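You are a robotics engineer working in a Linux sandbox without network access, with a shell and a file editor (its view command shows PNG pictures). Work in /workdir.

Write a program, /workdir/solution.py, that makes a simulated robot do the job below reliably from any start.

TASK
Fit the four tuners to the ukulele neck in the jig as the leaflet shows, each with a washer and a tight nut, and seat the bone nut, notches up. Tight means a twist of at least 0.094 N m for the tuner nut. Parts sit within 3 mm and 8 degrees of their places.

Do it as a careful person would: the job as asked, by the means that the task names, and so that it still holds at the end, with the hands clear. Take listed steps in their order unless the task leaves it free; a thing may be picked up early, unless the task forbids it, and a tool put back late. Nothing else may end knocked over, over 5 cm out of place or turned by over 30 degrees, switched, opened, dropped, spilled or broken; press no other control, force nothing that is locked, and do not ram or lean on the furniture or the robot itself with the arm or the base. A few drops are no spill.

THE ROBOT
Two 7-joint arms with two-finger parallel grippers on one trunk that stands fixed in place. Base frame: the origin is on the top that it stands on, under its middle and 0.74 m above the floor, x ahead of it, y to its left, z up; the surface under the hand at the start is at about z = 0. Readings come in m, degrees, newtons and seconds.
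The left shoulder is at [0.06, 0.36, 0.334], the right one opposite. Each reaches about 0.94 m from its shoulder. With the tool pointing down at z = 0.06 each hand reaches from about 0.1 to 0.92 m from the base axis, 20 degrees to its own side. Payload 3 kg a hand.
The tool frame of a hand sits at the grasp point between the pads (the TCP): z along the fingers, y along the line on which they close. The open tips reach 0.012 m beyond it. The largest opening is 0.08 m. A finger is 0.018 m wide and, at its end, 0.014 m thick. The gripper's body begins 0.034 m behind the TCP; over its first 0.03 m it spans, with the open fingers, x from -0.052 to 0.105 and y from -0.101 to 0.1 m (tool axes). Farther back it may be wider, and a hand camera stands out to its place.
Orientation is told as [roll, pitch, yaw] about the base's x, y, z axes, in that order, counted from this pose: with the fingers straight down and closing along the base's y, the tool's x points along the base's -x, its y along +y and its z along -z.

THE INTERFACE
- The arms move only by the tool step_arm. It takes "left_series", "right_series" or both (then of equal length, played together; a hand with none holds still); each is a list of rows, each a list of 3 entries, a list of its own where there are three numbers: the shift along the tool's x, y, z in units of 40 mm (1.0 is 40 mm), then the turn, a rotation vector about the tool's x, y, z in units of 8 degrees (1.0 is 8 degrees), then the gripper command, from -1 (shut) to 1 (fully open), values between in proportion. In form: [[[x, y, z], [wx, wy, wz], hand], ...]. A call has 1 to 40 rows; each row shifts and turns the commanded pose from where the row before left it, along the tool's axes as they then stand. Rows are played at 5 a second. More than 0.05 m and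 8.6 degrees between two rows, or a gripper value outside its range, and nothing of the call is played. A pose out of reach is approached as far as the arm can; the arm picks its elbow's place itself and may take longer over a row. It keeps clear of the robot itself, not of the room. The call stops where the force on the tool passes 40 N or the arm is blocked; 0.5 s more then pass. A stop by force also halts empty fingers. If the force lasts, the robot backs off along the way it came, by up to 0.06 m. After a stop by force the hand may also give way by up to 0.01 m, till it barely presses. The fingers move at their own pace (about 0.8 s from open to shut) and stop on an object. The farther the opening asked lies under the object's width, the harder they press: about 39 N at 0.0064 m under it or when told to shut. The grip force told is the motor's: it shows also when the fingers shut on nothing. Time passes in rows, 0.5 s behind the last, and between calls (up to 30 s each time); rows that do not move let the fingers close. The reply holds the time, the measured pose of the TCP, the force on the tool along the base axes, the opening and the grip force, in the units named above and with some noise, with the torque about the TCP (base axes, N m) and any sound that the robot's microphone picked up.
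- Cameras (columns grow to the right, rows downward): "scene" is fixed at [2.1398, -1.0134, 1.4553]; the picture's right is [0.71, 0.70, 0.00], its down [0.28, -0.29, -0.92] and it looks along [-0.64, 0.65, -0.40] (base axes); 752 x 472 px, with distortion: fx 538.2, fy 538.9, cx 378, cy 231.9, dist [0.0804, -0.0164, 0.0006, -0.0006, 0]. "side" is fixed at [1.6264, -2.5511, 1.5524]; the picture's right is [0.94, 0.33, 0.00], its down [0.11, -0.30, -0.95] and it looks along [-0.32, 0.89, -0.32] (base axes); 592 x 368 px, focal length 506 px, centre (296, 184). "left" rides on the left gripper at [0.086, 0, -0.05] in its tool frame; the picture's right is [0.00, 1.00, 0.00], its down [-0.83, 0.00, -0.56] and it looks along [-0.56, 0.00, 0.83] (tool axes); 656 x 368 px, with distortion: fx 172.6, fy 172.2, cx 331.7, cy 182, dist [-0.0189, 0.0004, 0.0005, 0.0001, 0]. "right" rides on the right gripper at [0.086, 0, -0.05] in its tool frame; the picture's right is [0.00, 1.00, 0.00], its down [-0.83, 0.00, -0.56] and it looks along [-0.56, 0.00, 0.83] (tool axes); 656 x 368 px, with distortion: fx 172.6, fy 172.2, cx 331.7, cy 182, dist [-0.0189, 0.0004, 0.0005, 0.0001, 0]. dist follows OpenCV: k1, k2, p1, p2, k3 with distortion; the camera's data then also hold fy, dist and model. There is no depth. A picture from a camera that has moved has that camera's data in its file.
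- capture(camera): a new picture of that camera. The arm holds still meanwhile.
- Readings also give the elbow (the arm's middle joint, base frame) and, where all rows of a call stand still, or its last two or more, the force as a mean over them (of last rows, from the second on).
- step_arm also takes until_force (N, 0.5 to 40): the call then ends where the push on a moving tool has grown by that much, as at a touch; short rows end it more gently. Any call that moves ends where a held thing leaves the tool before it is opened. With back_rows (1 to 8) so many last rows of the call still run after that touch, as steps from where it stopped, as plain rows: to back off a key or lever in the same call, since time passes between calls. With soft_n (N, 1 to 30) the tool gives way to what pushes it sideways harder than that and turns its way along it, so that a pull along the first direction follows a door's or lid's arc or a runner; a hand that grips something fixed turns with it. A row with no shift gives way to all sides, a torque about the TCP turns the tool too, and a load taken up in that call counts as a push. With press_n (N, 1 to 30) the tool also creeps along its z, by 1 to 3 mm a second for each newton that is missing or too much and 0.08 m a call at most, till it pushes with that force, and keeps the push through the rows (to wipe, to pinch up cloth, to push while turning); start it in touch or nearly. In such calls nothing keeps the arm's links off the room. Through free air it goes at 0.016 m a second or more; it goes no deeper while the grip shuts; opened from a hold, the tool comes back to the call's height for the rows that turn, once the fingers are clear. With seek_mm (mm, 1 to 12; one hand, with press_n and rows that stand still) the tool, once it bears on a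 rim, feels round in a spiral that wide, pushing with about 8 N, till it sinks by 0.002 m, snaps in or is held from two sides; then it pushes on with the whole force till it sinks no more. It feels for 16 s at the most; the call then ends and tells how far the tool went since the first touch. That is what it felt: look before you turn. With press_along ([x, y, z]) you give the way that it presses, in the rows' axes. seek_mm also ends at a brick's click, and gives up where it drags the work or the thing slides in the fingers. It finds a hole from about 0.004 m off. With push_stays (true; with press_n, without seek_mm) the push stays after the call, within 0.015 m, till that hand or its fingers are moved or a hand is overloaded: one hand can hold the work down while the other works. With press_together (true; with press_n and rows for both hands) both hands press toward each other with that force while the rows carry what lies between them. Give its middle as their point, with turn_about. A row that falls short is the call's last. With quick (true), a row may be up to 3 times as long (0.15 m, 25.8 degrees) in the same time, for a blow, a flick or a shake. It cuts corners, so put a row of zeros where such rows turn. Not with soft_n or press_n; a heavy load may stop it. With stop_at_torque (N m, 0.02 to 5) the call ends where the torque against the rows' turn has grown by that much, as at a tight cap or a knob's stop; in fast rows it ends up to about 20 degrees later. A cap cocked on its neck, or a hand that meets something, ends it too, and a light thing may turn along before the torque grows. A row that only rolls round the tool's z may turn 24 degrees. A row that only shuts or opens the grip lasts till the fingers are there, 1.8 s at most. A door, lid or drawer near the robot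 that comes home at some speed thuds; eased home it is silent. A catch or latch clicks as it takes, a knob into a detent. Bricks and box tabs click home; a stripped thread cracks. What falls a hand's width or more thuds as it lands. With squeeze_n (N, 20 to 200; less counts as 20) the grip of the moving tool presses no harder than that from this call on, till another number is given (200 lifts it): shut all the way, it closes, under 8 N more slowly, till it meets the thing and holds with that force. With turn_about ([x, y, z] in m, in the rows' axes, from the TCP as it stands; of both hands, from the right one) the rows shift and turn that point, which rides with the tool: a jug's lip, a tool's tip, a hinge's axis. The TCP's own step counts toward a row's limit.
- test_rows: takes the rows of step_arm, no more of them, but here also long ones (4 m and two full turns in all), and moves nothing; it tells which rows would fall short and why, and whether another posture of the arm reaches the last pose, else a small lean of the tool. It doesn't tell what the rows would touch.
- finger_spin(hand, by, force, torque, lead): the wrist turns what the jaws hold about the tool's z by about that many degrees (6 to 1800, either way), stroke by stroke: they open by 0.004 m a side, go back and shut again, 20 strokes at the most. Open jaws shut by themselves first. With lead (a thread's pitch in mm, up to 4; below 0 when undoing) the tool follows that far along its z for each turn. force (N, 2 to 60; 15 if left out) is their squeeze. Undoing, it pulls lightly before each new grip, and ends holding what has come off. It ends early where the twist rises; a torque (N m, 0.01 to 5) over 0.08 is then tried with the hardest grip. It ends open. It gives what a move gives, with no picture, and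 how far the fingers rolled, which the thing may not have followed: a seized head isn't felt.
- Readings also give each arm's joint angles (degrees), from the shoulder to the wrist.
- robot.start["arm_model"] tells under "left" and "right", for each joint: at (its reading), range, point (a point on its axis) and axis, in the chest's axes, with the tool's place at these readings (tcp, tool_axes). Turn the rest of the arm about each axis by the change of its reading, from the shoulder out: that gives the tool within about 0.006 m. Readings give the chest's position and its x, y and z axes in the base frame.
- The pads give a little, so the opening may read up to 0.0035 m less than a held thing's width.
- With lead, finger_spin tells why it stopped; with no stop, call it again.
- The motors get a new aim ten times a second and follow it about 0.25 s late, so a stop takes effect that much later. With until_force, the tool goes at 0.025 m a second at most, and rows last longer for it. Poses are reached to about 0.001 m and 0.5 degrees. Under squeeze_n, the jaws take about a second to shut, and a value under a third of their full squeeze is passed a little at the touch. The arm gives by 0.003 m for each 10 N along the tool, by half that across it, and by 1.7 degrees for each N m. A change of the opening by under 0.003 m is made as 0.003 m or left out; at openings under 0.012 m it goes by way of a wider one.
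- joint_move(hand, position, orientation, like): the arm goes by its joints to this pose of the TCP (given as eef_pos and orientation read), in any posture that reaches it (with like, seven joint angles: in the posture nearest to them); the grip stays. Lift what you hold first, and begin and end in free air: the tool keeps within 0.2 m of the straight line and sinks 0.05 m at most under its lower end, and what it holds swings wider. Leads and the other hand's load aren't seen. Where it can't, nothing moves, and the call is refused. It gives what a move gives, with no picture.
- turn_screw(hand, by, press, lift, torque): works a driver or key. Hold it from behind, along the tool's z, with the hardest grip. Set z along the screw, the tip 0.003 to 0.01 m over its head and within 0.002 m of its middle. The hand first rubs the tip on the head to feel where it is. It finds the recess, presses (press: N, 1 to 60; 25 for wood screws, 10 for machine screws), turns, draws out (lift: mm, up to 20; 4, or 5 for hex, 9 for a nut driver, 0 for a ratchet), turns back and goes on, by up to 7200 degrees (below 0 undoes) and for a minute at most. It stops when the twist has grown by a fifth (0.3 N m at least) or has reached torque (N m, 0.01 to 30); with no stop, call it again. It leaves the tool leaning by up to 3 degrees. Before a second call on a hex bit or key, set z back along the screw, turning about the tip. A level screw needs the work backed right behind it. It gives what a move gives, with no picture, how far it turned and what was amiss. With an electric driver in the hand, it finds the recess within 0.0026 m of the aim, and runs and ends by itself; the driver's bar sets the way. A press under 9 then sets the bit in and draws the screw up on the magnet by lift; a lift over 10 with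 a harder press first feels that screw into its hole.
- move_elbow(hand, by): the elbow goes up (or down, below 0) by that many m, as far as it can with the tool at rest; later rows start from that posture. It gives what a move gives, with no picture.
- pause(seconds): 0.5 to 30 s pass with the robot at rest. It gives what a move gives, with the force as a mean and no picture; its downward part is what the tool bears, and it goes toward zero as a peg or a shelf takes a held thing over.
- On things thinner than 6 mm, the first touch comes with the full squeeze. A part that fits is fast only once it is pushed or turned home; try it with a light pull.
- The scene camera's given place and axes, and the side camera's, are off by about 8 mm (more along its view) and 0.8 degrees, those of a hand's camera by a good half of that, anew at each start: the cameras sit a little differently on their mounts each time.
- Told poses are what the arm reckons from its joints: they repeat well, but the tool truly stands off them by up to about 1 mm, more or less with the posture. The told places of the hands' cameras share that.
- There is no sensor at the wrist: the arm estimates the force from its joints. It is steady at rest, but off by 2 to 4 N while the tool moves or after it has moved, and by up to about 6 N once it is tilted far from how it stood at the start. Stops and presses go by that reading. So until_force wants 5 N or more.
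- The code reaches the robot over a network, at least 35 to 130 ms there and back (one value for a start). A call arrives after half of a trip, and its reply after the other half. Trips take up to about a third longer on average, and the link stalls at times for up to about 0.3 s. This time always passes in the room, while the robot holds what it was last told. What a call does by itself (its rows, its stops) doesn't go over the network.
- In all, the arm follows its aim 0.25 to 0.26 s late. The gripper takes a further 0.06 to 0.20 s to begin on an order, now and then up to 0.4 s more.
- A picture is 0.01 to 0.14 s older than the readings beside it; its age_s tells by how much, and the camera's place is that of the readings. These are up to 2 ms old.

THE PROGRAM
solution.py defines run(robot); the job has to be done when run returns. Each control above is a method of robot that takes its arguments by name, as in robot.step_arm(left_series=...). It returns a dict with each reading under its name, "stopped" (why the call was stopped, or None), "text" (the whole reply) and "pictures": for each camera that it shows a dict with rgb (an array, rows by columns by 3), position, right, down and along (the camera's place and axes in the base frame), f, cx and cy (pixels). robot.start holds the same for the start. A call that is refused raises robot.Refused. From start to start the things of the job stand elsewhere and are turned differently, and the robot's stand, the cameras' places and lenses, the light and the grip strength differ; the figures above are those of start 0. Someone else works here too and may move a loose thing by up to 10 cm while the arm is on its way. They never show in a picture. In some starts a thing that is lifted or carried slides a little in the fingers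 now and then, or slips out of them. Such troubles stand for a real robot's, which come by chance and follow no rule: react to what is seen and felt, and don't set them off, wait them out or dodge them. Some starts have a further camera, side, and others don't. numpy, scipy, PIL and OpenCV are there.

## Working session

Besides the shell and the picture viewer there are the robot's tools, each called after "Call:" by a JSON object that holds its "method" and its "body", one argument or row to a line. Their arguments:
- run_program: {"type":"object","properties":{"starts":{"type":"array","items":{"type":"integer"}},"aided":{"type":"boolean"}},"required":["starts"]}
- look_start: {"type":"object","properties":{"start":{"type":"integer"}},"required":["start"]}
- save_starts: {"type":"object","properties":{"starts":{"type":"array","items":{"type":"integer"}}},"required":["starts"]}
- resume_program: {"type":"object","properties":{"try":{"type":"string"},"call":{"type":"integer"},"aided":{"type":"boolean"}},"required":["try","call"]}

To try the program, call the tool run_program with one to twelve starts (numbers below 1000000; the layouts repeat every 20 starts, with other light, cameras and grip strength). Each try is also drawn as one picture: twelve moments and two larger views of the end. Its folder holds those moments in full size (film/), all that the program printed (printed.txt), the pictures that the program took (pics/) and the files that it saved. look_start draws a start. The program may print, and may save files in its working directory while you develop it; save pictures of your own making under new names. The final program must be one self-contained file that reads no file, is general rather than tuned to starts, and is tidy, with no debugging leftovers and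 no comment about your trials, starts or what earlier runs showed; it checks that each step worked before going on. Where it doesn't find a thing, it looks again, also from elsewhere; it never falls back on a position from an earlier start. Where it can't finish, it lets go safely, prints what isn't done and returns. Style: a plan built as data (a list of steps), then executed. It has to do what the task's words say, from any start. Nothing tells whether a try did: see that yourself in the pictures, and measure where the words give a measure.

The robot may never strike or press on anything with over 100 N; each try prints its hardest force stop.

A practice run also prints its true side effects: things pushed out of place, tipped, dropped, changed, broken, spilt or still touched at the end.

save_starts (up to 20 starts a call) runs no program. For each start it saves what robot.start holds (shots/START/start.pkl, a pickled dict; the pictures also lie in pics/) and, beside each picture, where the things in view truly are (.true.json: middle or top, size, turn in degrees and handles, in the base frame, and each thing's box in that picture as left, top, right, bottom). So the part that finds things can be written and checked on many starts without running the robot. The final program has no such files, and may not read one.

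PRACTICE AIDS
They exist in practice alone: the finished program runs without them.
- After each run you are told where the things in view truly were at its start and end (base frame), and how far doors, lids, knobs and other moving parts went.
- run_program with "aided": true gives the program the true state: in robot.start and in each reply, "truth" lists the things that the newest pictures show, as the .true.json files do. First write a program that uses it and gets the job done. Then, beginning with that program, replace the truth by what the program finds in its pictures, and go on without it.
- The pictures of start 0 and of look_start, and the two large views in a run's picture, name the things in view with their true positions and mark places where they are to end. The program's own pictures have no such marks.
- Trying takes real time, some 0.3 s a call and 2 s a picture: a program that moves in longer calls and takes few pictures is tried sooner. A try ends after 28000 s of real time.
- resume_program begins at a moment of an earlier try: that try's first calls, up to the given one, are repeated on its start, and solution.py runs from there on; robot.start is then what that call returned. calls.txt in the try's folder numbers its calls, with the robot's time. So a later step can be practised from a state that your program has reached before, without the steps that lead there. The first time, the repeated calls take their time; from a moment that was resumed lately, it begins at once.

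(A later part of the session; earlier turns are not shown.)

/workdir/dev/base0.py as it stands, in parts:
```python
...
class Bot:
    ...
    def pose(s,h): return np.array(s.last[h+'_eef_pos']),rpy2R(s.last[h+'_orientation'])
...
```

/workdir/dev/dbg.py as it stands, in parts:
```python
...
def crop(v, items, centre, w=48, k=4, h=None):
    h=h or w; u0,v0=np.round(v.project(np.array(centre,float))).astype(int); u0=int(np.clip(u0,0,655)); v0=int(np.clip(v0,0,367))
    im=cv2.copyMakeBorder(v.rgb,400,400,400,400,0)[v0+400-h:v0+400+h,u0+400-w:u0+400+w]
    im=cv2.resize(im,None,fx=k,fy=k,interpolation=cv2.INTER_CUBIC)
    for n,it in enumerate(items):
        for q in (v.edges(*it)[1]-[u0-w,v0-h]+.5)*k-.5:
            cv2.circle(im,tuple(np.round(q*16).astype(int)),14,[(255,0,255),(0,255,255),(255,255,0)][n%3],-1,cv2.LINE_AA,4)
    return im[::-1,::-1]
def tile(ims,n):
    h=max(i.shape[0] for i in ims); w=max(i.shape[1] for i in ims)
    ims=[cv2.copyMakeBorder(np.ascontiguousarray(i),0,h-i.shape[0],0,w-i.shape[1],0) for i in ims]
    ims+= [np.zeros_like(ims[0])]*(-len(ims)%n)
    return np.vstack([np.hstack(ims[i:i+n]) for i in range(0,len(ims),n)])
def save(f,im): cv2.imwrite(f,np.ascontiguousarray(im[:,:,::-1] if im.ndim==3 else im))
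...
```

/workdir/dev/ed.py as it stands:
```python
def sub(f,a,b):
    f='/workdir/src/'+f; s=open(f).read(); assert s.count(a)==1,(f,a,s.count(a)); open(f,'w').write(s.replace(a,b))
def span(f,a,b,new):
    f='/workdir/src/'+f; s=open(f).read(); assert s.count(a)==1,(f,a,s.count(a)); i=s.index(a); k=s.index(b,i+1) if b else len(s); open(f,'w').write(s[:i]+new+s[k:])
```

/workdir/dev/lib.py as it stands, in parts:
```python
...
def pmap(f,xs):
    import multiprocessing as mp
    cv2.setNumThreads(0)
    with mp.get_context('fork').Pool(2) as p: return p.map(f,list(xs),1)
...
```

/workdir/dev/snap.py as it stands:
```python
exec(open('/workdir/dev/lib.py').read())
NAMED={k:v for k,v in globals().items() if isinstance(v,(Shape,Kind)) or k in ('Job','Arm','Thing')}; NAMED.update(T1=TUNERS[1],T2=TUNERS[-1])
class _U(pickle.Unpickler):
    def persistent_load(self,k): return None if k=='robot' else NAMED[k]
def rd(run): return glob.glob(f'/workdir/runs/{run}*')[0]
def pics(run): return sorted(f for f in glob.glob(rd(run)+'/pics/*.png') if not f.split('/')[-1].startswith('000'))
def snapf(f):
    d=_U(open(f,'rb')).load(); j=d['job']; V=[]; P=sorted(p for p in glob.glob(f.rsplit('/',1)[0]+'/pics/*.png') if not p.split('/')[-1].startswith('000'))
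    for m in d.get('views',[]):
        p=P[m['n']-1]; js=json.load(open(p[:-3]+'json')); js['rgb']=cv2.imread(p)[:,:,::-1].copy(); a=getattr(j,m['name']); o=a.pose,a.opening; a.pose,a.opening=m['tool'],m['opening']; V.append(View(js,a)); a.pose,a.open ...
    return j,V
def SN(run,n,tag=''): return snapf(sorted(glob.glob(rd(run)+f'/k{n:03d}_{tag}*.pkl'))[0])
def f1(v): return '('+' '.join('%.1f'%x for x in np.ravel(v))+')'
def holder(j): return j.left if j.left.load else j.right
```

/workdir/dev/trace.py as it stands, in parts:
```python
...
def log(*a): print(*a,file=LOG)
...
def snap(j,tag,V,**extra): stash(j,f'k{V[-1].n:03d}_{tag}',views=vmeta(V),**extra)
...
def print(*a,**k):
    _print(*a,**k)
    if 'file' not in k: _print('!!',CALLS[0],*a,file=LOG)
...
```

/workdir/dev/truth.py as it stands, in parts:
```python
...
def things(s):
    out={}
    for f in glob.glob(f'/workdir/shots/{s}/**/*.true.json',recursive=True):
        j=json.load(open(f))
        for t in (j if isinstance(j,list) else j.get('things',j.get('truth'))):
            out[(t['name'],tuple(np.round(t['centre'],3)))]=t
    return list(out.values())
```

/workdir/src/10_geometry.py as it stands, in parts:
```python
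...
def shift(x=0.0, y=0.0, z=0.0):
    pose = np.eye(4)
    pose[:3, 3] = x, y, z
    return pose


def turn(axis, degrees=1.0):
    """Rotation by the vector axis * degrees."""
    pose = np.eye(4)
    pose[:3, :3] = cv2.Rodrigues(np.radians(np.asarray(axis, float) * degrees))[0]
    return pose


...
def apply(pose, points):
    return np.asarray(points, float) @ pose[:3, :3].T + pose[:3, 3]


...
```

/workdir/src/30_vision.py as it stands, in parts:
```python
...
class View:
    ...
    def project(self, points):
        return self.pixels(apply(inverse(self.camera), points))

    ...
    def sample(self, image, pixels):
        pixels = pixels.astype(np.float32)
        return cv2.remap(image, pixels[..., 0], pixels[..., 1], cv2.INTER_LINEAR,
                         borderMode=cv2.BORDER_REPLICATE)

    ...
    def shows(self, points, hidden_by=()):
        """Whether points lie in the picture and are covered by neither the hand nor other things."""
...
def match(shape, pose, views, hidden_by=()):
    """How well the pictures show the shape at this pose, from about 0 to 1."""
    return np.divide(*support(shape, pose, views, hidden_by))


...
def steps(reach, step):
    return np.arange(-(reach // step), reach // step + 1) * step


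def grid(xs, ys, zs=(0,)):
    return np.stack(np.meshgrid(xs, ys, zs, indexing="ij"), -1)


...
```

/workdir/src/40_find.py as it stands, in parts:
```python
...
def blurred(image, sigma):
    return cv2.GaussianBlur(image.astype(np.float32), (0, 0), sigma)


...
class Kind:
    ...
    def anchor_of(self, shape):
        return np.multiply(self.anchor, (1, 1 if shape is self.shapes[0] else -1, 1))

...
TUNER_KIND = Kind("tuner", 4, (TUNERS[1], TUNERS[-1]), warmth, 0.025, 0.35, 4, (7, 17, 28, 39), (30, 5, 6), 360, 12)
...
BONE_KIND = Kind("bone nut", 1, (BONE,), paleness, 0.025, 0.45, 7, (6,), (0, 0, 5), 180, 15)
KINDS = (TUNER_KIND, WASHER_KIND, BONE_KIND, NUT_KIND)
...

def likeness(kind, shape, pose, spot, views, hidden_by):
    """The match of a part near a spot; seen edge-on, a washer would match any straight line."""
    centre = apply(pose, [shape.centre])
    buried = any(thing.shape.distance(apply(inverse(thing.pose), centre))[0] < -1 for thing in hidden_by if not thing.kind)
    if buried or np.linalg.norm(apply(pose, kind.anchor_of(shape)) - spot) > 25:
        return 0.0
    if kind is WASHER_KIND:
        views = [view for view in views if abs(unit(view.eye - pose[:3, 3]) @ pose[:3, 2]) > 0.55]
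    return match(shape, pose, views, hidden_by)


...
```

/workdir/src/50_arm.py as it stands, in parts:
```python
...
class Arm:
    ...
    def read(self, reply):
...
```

```bash
cd /workdir; cat > dev/e.py <<'E'
exec(open('/workdir/dev/ed.py').read())
F='40_find.py'
sub(F,'''def likeness(''','''def tint(kind, point, views, hidden_by):
    """How strongly most views show the kind's colour at a point."""
    cells = point + grid(steps(24, 1.5), steps(24, 1.5))[:, :, 0]
    shown = [blurred(kind.cue(view.sample(view.rgb, view.project(cells))), kind.spot_size / 1.5)[16, 16]
             for view in views if view.shows(point[None], hidden_by)[0]]
    return np.median(shown or [0])


def likeness(''')
E
python3 dev/e.py; cat > dev/t_b.py <<'E'
exec(open('/workdir/dev/snap.py').read())
import re
KN={k.name:k for k in KINDS}
def one(d):
    out=[]
    for l in open(d+'/log.txt'):
        m=re.match(r'  look (\d+) (tuner-?|washer|nut|bone nut) \((\S+) (\S+) (\S+)\) y(\S+) t(\d+) s(\S+)( true\+(\S+))?',l)
        if not m: continue
        n,k,x,y,z,yaw,t,s,_,tr=m.groups(); kind=KN[k.rstrip('-')]; sh=kind.shapes[k[-1]=='-']
        if kind in(TUNER_KIND,BONE_KIND) and int(t)>3: continue
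        j,V=snapf(glob.glob(d+'/k%03d_look*'%int(n))[0]); P=j.jig.pose@shift(float(x),float(y),float(z))@turn(Z,float(yaw))
        p=apply(P,kind.anchor_of(sh)); out.append((kind.name,float(tr or 99)<3,float(s),float(tint(kind,p,V,j.things[:4])),float(z)>40,d[-2:]+':'+n))
    return out
R=sum(pmap(one,glob.glob('/workdir/runs/035_*')+glob.glob('/workdir/runs/033_*')[:0]),[])
for k in KN:
  for hi in (False,True):
    T=sorted((r[3],r[2],r[5]) for r in R if r[0]==k and r[1] and r[4]==hi); F=sorted(((r[3],r[2],r[5]) for r in R if r[0]==k and not r[1] and r[4]==hi and r[2]>.3),reverse=True)
    print(k,'high' if hi else 'low',len(T),'true',' '.join('%.3f/%.2f/%s'%t for t in T[:5]),'med %.3f'%np.median([t[0] for t in T] or [0]),'| false',len(F),' '.join('%.3f/%.2f/%s'%t for t in F[:5]))
E
time OMP_NUM_THREADS=1 python3 dev/t_b.py
```

```text
tuner low 46 true 0.000/0.57/t8:37 0.000/0.57/t8:37 0.000/0.61/t0:101 0.000/0.58/17:58 0.000/0.59/t0:43 med 0.137 | false 0 
tuner high 39 true 0.000/0.53/t0:67 0.000/0.51/17:66 0.000/0.55/17:41 0.000/0.56/t0:109 0.001/0.52/t8:45 med 0.115 | false 0 
washer low 69 true 0.000/0.77/t8:91 0.000/0.85/t0:145 0.001/0.67/17:104 0.001/0.72/t0:125 0.001/0.66/17:126 med 0.138 | false 1 0.143/0.73/10:121
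washer high 51 true 0.000/0.69/t0:174 0.001/0.46/17:162 0.001/0.49/17:112 0.001/0.45/17:123 0.001/0.48/17:123 med 0.006 | false 0 
bone nut low 7 true 0.007/0.65/t0:235 0.034/0.74/15:189 0.037/0.66/15:83 0.050/0.67/t1:151 0.056/0.67/t1:143 med 0.050 | false 0 
bone nut high 4 true -0.001/0.74/15:197 0.005/0.68/t0:243 0.008/0.64/t6:193 0.009/0.66/10:200 med 0.006 | false 0 
nut low 70 true -0.139/0.77/17:180 -0.035/0.41/t1:174 -0.030/0.59/17:188 -0.025/0.44/t1:168 -0.015/0.79/t8:179 med 0.085 | false 21 0.060/0.32/t3:167 0.039/0.37/t1:205 0.039/0.42/t1:202 0.038/0.44/t1:214 0.036/0.43/t3:196
nut high 12 true -0.051/0.59/15:185 -0.040/0.54/15:155 -0.036/0.43/15:170 -0.020/0.60/15:170 -0.007/0.80/t8:156 med 0.005 | false 7 0.063/0.43/t3:220 0.052/0.43/t3:216 0.038/0.34/t3:184 0.029/0.40/t3:177 0.021/0.51/t3:180
real	0m5.163s
user	0m7.951s
sys	0m0.335s
```

```bash
cd /workdir; awk '/^== 11/{on=1} /^== 13/{on=0} on' runs/035_start17/log.txt | grep -v "hover\|hold\|jig\|[0-9] 18.0)\| nut "| cut -c1-100; awk '/^== 19/{on=1} on' runs/035_start17/log.txt | grep -v "hover\|hold\|jig"| cut -c1-100 | head -16; grep -h -B1 "met something" runs/035_*/log.txt | grep -v "^--\|^!!" | cut -c1-70
```

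```text
== 11 put on washer 1 call 394 real 544
  take left washer True tilt 0 yaw -35 open+14 cost 0 w15.7 miss (0.3 0.0 -0.9)
   tap (-0.8 0.2 9.9) free
  look 112 washer (19.5 -126.3 77.5) y-173 t36 s0.49 true+1.1 moved 5.4
!! 438 put on washer 1: the washer is not seen in its place
  take left washer True tilt 0 yaw -103 open+14 cost 0 w15.8 miss (0.3 0.0 0.3)
   tap (0.1 0.1 9.1) free
  look 123 washer (21.1 -126.8 72.4) y164 t16 s0.45 true+0.9 moved 1.9
  look 123 washer (20.5 -126.7 72.0) y162 t0 s0.48 true+0.6 moved 5.5
!! 481 put on washer 1: the washer is not seen in its place
  take left washer True tilt 15 yaw -93 open+14 cost 8 w15.8 miss (-0.2 0.0 0.9)
   tap (-0.1 0.0 9.2) free
  look 134 washer (19.5 -126.6 74.0) y29 t10 s0.54 true+1.1 moved 2.0
  look 134 washer (19.4 -126.7 72.0) y170 t0 s0.54 true+1.5 moved 5.4
  look 134 washer (19.6 -126.6 74.9) y173 t13 s0.54 true+0.8 moved 2.7
!! 526 put on washer 1: the washer is not seen in its place
  take left washer True tilt 10 yaw -97 open+14 cost 5 w15.7 miss (0.0 0.0 -0.4)
   tap (0.1 -0.5 9.1) free
  look 145 washer (-17.6 -172.1 72.0) y12 t0 s0.52 true+0.5 moved 1.6
== 12 put on washer 2 call 571 real 778
  look 148 washer (19.7 -126.0 75.0) y12 t3 s0.75 true+0.3 moved 3.0
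  look 148 washer (19.7 -126.0 75.0) y159 t3 s0.70 true+0.2 moved 0.6
  look 148 washer (19.7 -126.0 75.0) y33 t3 s0.70 true+0.3 moved 1.1
  take right washer True tilt 3 yaw 87 open+14 cost 40 w15.4 miss (-0.5 0.0 -0.0)
   tap (0.3 -0.1 9.8) free
  look 156 washer (20.0 -171.9 73.7) y9 t1 s0.58 true+0.6 moved 2.2
  look 156 washer (19.2 -126.8 72.0) y156 t0 s0.71 true+0.4 moved 3.1
  look 156 washer (19.1 -126.8 72.0) y2 t0 s0.64 true+0.4 moved 3.1
!! 617 put on washer 2: the washer is not seen in its place
  look 159 washer (19.0 -126.6 72.0) y14 t0 s0.54 true+0.6 moved 0.3
  look 159 washer (19.7 -171.8 73.0) y0 t4 s0.44 true+0.7 moved 0.8
  look 159 washer (19.2 -126.8 72.0) y33 t0 s0.56 true+0.4 moved 3.1
== 19 seat the bone nut call 851 real 2694
  look 208 bone nut (222.9 364.4 2.5) y-146 t90 s0.63 true+0.5 moved 1.7
!! 868 seat the bone nut: the jaws met something on their way down
  look 212 bone nut (222.9 364.1 2.5) y175 t90 s0.61 true+0.5 moved 0.3
  take left bone nut True tilt 40 yaw 10 open+14 cost 40 w34.9 miss (-0.6 0.0 1.3)
  set aside bone nut (93.7 276.3 12.1) y16 t35 s0.61 true+158.7
  look 216 bone nut (96.4 277.0 12.5) y62 t90 s0.72 true+0.6 moved 6.2
  take left bone nut True tilt 40 yaw 15 open+14 cost 40 w35.0 miss (0.3 0.0 0.4)
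  set aside bone nut (94.3 275.8 12.8) y16 t35 s0.72 true+5.7
  look 220 bone nut (96.0 276.3 12.5) y90 t90 s0.72 true+0.8 moved 5.8
  take left bone nut True tilt 40 yaw 15 open+14 cost 40 w35.4 miss (-0.2 0.0 -0.8)
  set aside bone nut (83.4 268.1 13.4) y-74 t40 s0.72 true+21.7
  look 224 bone nut (83.7 267.0 12.5) y-65 t90 s0.80 true+0.5 moved 5.6
  take left bone nut True tilt 30 yaw -255 open+14 cost 75 w35.0 miss (0.5 0.0 -0.2)
  set aside bone nut (76.9 263.0 12.9) y166 t75 s0.80 true+13.2
!! 967 seat the bone nut: the bone nut could not be set up for fitting
  hover 217 m0.01 w76 (0.7 -0.5 0.0)
  hover 181 m0.65 w77 (0.3 0.1 0.0)
  hover 209 m0.79 w103 (0.6 0.1 0.0)
  hover 131 m0.80 w77 (0.1 -0.0 0.0)
  hover 27 m0.63 w189 (-0.3 -0.1 0.0)
   STOP 107 step_arm out of reach
  hover 92 m0.71 w68 (0.7 -0.7 0.0)
  hover 159 m0.59 w76 (-0.2 -0.3 0.0)
```

```bash
cd /workdir; grep -B22 "not go into" runs/035_start10/log.txt | grep -v "^==" | cut -c1-90 | head -10;  grep -A3 "^ survey (79.6" runs/035_start0/log.txt | cut -c1-90; grep -A3 "^ survey (156" runs/035_start0/log.txt | cut -c1-90; cat > dev/t_a.py <<'E'
exec(open('/workdir/dev/snap.py').read())
ims=[]
for s,n in ((0,48),(1,53),(1,61),(10,72),(10,61)):
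    j,V=snapf(f'/workdir/runs/035_start{s}/k{n:03d}_hold.pkl'); a=holder(j); p=a.load
    ims+=[crop(v,[(p.shape,v.tool@a.hold)],apply(v.tool,(0,0,14)),56,3,44) for v in (V[0],V[-1])]
save('v/a.png',tile(ims,5+1))
E
OMP_NUM_THREADS=1 python3 dev/t_a.py && echo ok
```

```text
  look 64 tuner- (-18.9 -173.1 48.1) y-180 t0 s0.50 true+0.8 moved 0.2
  look 67 tuner (-103.3 -291.4 2.3) y-46 t16 s0.61 true+1.5 moved 0.8
  take right tuner False tilt 23 yaw 28 open+14 cost 10 w16.6 miss 
  hover 68 m0.46 w177 (-0.3 0.2 0.0)
  take right tuner True tilt 19 yaw 12 open+14 cost 10 w6.5 miss (-0.0 0.0 -0.0)
  jig 71 (-0.0 -0.0) m0.65
  hold 72 m 0.39 0.38 0.27 0.39 w6.5 true (0.9 -0.1 -0.2) 
   tap (0.0 -0.4 7.6) touch
   tap (0.8 -0.3 7.2) touch
   tap (0.4 0.7 6.7) touch
 survey (79.6 -201.9 122.8)
  noticed 40 tuner- (152.8 -331.5 10.0) y-64 t0 s0.65 true+1.4
  look 43 tuner- (152.9 -331.3 10.0) y-64 t0 s0.61 true+1.2 moved 0.2
  look 43 tuner- (152.9 -331.2 10.0) y-64 t0 s0.59 true+1.2 moved 0.4
 survey (156.4 -345.1 31.1)
  noticed 56 tuner (86.7 -197.1 10.0) y-85 t0 s0.59 true+1.0
  look 59 tuner (87.2 -197.0 10.0) y-86 t0 s0.66 true+1.1 moved 0.3
  hover 60 m0.62 w205 (0.7 -0.0 0.0)
ok
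```

```bash
cd /workdir && wc -l src/*
```

```text
  120 src/10_geometry.py
  243 src/20_shapes.py
  260 src/30_vision.py
  209 src/40_find.py
  120 src/50_arm.py
  113 src/60_bench.py
  174 src/70_stock.py
  278 src/80_handling.py
  228 src/90_job.py
 1745 total
```

```bash
cd /workdir && cat src/10_geometry.py src/20_shapes.py
```

```text
"""Fit four tuners, washers, nuts and the bone nut to a ukulele neck in its jig.

Lengths are millimetres, angles are degrees and poses are 4x4 matrices in the base
frame. Parts are found by fitting their edges to pictures of the hand cameras.
"""
import itertools
from dataclasses import dataclass
from functools import cached_property, lru_cache

import cv2
import numpy as np
from scipy.spatial.transform import Rotation


class Trouble(Exception):
    """A step did not work."""


class Astray(Trouble):
    """The jig or the neck is not where it was believed to be."""


# ---------------------------------------------------------------- geometry

X, Y, Z = np.eye(3)
FINGERS_DOWN = np.diag([-1.0, 1.0, -1.0, 1.0])


def shift(x=0.0, y=0.0, z=0.0):
    pose = np.eye(4)
    pose[:3, 3] = x, y, z
    return pose


def turn(axis, degrees=1.0):
    """Rotation by the vector axis * degrees."""
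    pose = np.eye(4)
    pose[:3, :3] = cv2.Rodrigues(np.radians(np.asarray(axis, float) * degrees))[0]
    return pose


def turn_vector(pose):
    return Rotation.from_matrix(pose[:3, :3]).as_rotvec(degrees=True)


def inverse(pose):
    return np.linalg.inv(pose)


def apply(pose, points):
    return np.asarray(points, float) @ pose[:3, :3].T + pose[:3, 3]


def about(point, motion):
    """The motion, carried out about a point instead of the origin."""
    return shift(*point) @ motion @ shift(*-np.asarray(point, float))


def blend(start, end, share):
    pose = start @ turn(turn_vector(inverse(start) @ end), share)
    pose[:3, 3] = start[:3, 3] + share * (end[:3, 3] - start[:3, 3])
    return pose


def gap(first, second):
    """Distance and angle between two poses."""
    between = inverse(first) @ second
    return np.linalg.norm(between[:3, 3]), np.linalg.norm(turn_vector(between))


def unit(vectors):
    vectors = np.asarray(vectors, float)
    return vectors / (np.linalg.norm(vectors, axis=-1, keepdims=True) + 1e-12)


def onto(first, second):
    """The least turn that takes one unit vector to another."""
    axis = np.cross(first, second)
    return turn(unit(axis), np.degrees(np.arctan2(np.linalg.norm(axis), first @ second)))


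def wrap(degrees):
    return (degrees + 180) % 360 - 180


def bearing(vector):
    return np.degrees(np.arctan2(vector[1], vector[0]))


def level(degrees):
    """The horizontal unit vector with this bearing."""
    return turn(Z, degrees)[:3, 0]


def tilt(pose):
    """Angle between the pose's z and the vertical."""
    return np.degrees(np.arccos(np.clip(pose[2, 2], -1, 1)))


def tool_down(point, yaw):
    """Tool pose with the fingers straight down; the camera trails behind the yaw."""
    return shift(*point) @ turn(Z, yaw) @ FINGERS_DOWN


def tool_yaw(pose):
    return bearing(pose[:3, 1]) - 90


def raised(pose, height):
    return shift(0, 0, height) @ pose


def between(poses, stride, swing):
    """Poses along the straight lines from the first pose through the others."""
    for start, end in zip(poses, poses[1:]):
        distance, angle = gap(start, end)
        count = int(max(1, np.ceil(distance / stride), np.ceil(angle / swing)))
        yield from (blend(start, end, (i + 1) / count) for i in range(count))


# ---------------------------------------------------------------- shapes

class Solid:
    """A convex body between two outlines with equally many corners."""

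    def __init__(self, bottom, top, smooth=False, rims=(1.0, 1.0), sides=1.0):
        bottom, top = np.asarray(bottom, float), np.asarray(top, float)
        count = len(bottom)
        self.corners = np.vstack([bottom, top])
        walls = np.cross(np.roll(bottom, -1, 0) - bottom, top - bottom)
        caps = [np.cross(rim[1] - rim[0], rim[2] - rim[1]) for rim in (bottom, top)]
        normals = unit(np.vstack([walls, caps]))
        anchors = np.vstack([bottom, bottom[:1], top[:1]])
        outward = np.sign(((anchors - self.corners.mean(0)) * normals).sum(1))
        self.normals = normals * outward[:, None]
        self.offsets = (anchors * self.normals).sum(1)
        self.edges = []  # start, end, the two faces' normals, outline only, weight
        for i in range(count):
            wall, before = self.normals[i], self.normals[i - 1]
            self.edges.append((bottom[i], top[i], wall, before, smooth, sides))
            for rim, cap, weight in zip((bottom, top), self.normals[count:], rims):
                self.edges.append((rim[i], rim[(i + 1) % count], wall, cap, False, weight))


def ring(radius, z, count=20, x=0.0, y=0.0):
    angles = np.arange(count) * 2 * np.pi / count
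    return np.c_[x + radius * np.cos(angles), y + radius * np.sin(angles), np.full(count, z)]


def outline(corners, z):
    return np.c_[corners, np.full(len(corners), z)]


def rectangle(xs, ys):
    return [(xs[0], ys[0]), (xs[1], ys[0]), (xs[1], ys[1]), (xs[0], ys[1])]


def mirrored(half):
    """A closed outline from its half at positive x."""
    return list(half) + [(-x, y) for x, y in half[::-1] if x]


def prism(corners, zs, **options):
    return Solid(outline(corners, zs[0]), outline(corners, zs[1]), **options)


def box(xs, ys, zs, **options):
    return prism(rectangle(xs, ys), zs, **options)


def cone(radii, zs, frame=np.eye(4), **options):
    ends = [apply(frame, ring(radius, z)) for radius, z in zip(radii, zs)]
    return Solid(*ends, smooth=True, **options)


def marks(points, facing=Z, closed=True, weight=1.0):
    """Edges drawn on a face."""
    points = np.asarray(points, float)
    pairs = zip(points, np.roll(points, -1, 0)) if closed else zip(points, points[1:])
    return [(start, end, facing, facing, False, weight) for start, end in pairs]


class Shape:
    """Solids and marks, sampled along their edges."""

    def __init__(self, solids, drawn=(), spacing=1.5):
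        self.solids = solids
        self.corners = np.vstack([solid.corners for solid in solids])
        self.centre = (self.corners.min(0) + self.corners.max(0)) / 2
        self.half = self.corners.max(0) - self.centre
        self.normals = np.vstack([solid.normals for solid in solids])
        self.offsets = np.concatenate([solid.offsets for solid in solids])
        self.first_face = np.cumsum([0] + [len(solid.offsets) for solid in solids[:-1]])
        samples = []
        for start, end, *rest in [edge for solid in solids for edge in solid.edges] + list(drawn):
            count = max(1, round(np.linalg.norm(end - start) / spacing))
            samples += [(start + (end - start) * (i + 0.5) / count, unit(end - start), *rest)
                        for i in range(count)]
        columns = [np.array(column) for column in zip(*samples)]
        self.skeleton = np.vstack([columns[0], self.corners])
        (self.points, self.tangents, self.face_a, self.face_b, self.outline_only,
         self.weights) = (column[columns[-1] > 0] for column in columns)

    def distance(self, points):
        """Distance of points from the body, below zero inside it."""
        heights = points @ self.normals.T - self.offsets
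        return np.maximum.reduceat(heights, self.first_face, axis=1).min(1)

    def hides(self, points, eye, margin):
        """Whether the body, grown by a margin, stands between the eye and each point."""
        heights = points @ self.normals.T - self.offsets - margin
        rates = (eye - points) @ self.normals.T
        crossing = -heights / np.where(np.abs(rates) < 1e-9, 1e-9, rates)
        enter = np.maximum.reduceat(np.where(rates < 0, crossing, 0), self.first_face, axis=1)
        leave = np.minimum.reduceat(np.where(rates < 0, 1, crossing), self.first_face, axis=1)
        return (np.maximum(enter, 0) < np.minimum(leave, 1)).any(1)

    def in_sight(self, eye):
        """Which edge samples show from an eye in the shape's frame."""
        sight = eye - self.points
        front_a, front_b = (sight * self.face_a).sum(1) > 0, (sight * self.face_b).sum(1) > 0
        seen = np.flatnonzero(np.where(self.outline_only, front_a ^ front_b, front_a | front_b))
        return seen[~self.hides(self.points[seen], eye, -0.4)]


class Thing:
    """A shape at the pose where it is believed to be."""

    def __init__(self, shape, pose, kind=None, score=0.0):
        self.shape, self.kind = shape, kind
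        self.score = score  # how well it matched the pictures
        self.seat = None  # its pose in the jig's frame, once it is fitted
        self.snags = 0  # how often handling it has failed
        self.put(pose)

    def put(self, pose):
        corners = apply(pose, self.shape.corners)
        self.pose, self.low, self.high = pose, corners.min(0), corners.max(0)

    @property
    def centre(self):
        return apply(self.pose, self.shape.centre)

    def clearance(self, other, enough=12.0):
        """The gap to another thing, below zero where they overlap."""
        least = max((self.low - other.high).max(), (other.low - self.high).max())
        if least > enough:
            return least
        least, between_them = enough, inverse(other.pose) @ self.pose
        for body, points in ((other.shape, apply(between_them, self.shape.skeleton)),
                             (self.shape, apply(inverse(between_them), other.shape.skeleton))):
            near = (np.abs(points - body.centre) < body.half + enough).all(1)
            if near.any():
                least = min(least, body.distance(points[near]).min())
        return least


# ---------------------------------------------------------------- the parts
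# The jig's frame lies on the bench under its middle, with the neck's head towards -y.
# The neck's frame is the jig's when it is seated; the others' z is up when they are fitted.

MAT_TOP, PLATE_TOP, BLOCK_TOP, POCKET_FLOOR = 10.0, 22.0, 56.0, 48.0
HEAD_BOTTOM, HEAD_TOP, SLOT_FLOOR, FRETBOARD_TOP = 60.0, 72.0, 73.0, 79.0
POSTS = [(19.0, -173.0), (19.0, -127.0), (-19.0, -173.0), (-19.0, -127.0)]
PEGS = [(0.0, 258.0), (0.0, 304.0), (-46.0, 258.0), (-46.0, 304.0)]
PEG_SHOULDER, REST_TOP = 18.0, 48.0
SLOT_Y = -88.0
BUSH_TOP, POST_TOP = 32.0, 43.0
WASHER_HEIGHT, NUT_HEIGHT, BONE_HEIGHT = 1.6, 6.5, 10.0
FINGERTIP = 12.4
UNSEEN = dict(rims=(0, 0), sides=0)  # for solids whose edges are not looked for


def tuner_shape(side, spacing=1.5):
    """A tuner with its shaft along x, offset to the left (side 1) or right (side -1)."""
    knob = [(23, -6.5), (25, -9), (33, -9), (36.6, -5.5), (36.6, 5.5), (33, 9), (25, 9), (23, 6.5)]
    return Shape([
        box((-9.6, 9.6), (-9.6, 9.6), (0, 11.3), rims=(0.4, 1), sides=0.5),
        cone((3.85, 3.85), (11.3, BUSH_TOP), rims=(0, 0)),
        cone((3, 2.2), (BUSH_TOP, 37.3), rims=(0, 0)),
        cone((2.2, 3), (37.3, 42.2), rims=(0, 1)),
        cone((2.1, 2.1), (9.6, 23), shift(0, 5 * side, 6) @ turn(Y, 90), rims=(0, 0)),
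        prism(np.add(knob, (0, 5 * side)), (3.2, 8.8), smooth=True)], spacing=spacing)


def jig_shape():
    drawn = []
    for x, y in POSTS:
        out = np.sign(x)
        rim = [(15.5, 1.5), (10.3, 1.5), (10.3, -10.3), (-10.3, -10.3), (-10.3, 10.3), (10.3, 10.3)]
        drawn += marks([(x + out * u, y + v, BLOCK_TOP) for u, v in rim], closed=False, weight=2)
    solids = [box((-60, 60), (-210, 210), (MAT_TOP, PLATE_TOP), rims=(0, 0.2), sides=0),
              box((-34.5, 34.5), (-198, -102), (PLATE_TOP, BLOCK_TOP), rims=(0, 0.7), sides=0)]
    solids += [box(xs, (144, 184), (PLATE_TOP, 32), rims=(0, 0), sides=0)
               for xs in ((27, 37), (-37, -27))]
    return Shape(solids, drawn, spacing=2.5)


def neck_shapes():
    """The head by itself, and the whole neck."""
    half = [(22.5, -206.5), (32.8, -196), (32.8, -110), (18, -94)]
    head = prism(mirrored(half), (HEAD_BOTTOM, HEAD_TOP), **UNSEEN)
    drawn = marks(outline(half[::-1] + [(0, -201)] + [(-x, y) for x, y in half], HEAD_TOP), closed=False)
    for x, y in POSTS:
        drawn += marks(ring(4.25, HEAD_TOP, 16, x, y), weight=2)
    frets = -85 + 432 * (1 - 2 ** (-np.arange(16) / 12))
    dots = [edge for fret in (5, 7, 10, 12, 15)
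            for edge in marks(ring(2.6, FRETBOARD_TOP, 8, 0, frets[fret - 1:fret + 1].mean()))]
    return Shape([head], drawn, spacing=2.5), Shape([
        head, box((-18, 18), (-94, -91), (HEAD_BOTTOM, 76), rims=(0, 1), sides=0),
        prism(mirrored([(17.8, -85), (23.5, 210.5)]), (73, FRETBOARD_TOP), rims=(0, 0.6), sides=0),
        Solid(outline(mirrored([(10, -94), (13, 178)]), 58),
              outline(mirrored([(17.8, -94), (22.8, 178)]), 73), **UNSEEN),
        Solid(outline(rectangle((-13, 13), (152, 178)), PLATE_TOP),
              outline(rectangle((-20, 20), (145, 178)), 66), **UNSEEN)], drawn + dots, spacing=2.5)


def ring_part(solid, hole, height):
    return Shape([solid], marks(ring(hole, height)) + marks(ring(hole, 0), -Z), spacing=1.2)


def bone_shape():
    notches = []
    for y in (-13.9, -13.1, -4.9, -4.1, 4.1, 4.9, 13.1, 13.9):
        notches += marks([(-2, y, BONE_HEIGHT), (2, y, BONE_HEIGHT)], closed=False, weight=0.5)
    return Shape([box((-2.5, 2.5), (-18, 18), (0, BONE_HEIGHT))], notches, spacing=1.2)


def mat_shape():
    """The mat with its pegs and the neck's rest; its frame is that of an unmoved jig."""
    solids = [box((-90, 230), (-360, 360), (0, MAT_TOP), **UNSEEN),
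              box((140, 190), (-175, -125), (MAT_TOP, REST_TOP), rims=(0, 0.3), sides=0)]
    solids += [prism(ring(5.5, 0, 8, x, y)[:, :2], (MAT_TOP, PEG_SHOULDER), **UNSEEN) for x, y in PEGS]
    return Shape(solids, marks(outline(rectangle((-87, 227), (-357, 357)), MAT_TOP)), spacing=5)


@lru_cache
def finger_shape(opening):
    """The fingers at this opening, in the tool's frame."""
    solids = []
    for side in (-1, 1):
        def section(inner, outer, half, z):
            return outline(rectangle((-half, half), side * (opening / 2 + np.array([inner, outer]))), z)
        solids += [Solid(section(0, 14, 9, FINGERTIP), section(0, 14, 9, -6)),
                   Solid(section(7, 15, 10, -6), section(11, 26, 12, -21)),
                   Solid(section(11, 26, 12, -21), section(11, 26, 12, -36))]
    return Shape(solids, spacing=3)


HAND = Shape([box((-34, 34), (-104, 104), (-125, -32)), box((-55, 109), (-22, 22), (-100, -39)),
              prism(ring(60, 0, 8)[:, :2], (-290, -125))], spacing=6)
FOREARM = Shape([prism(ring(80, 0, 8)[:, :2], (-60, 250))], spacing=15)
LEAFLET = Shape([Solid(outline(rectangle((-92.5, 92.5), (-210, 210)), 0),
                       outline(rectangle((-3, 3), (-210, 210)), 265))], spacing=8)
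MAT = mat_shape()
TUNERS = {side: tuner_shape(side) for side in (1, -1)}
JIG = jig_shape()
HEAD, NECK = neck_shapes()
WASHER = ring_part(cone((8.5, 8.5), (0, WASHER_HEIGHT), rims=(0.3, 1), sides=0), 4.15, WASHER_HEIGHT)
NUT = ring_part(Solid(ring(7.6, 0, 6), ring(7.6, NUT_HEIGHT, 6), sides=0.4), 3.9, NUT_HEIGHT)
BONE = bone_shape()
```

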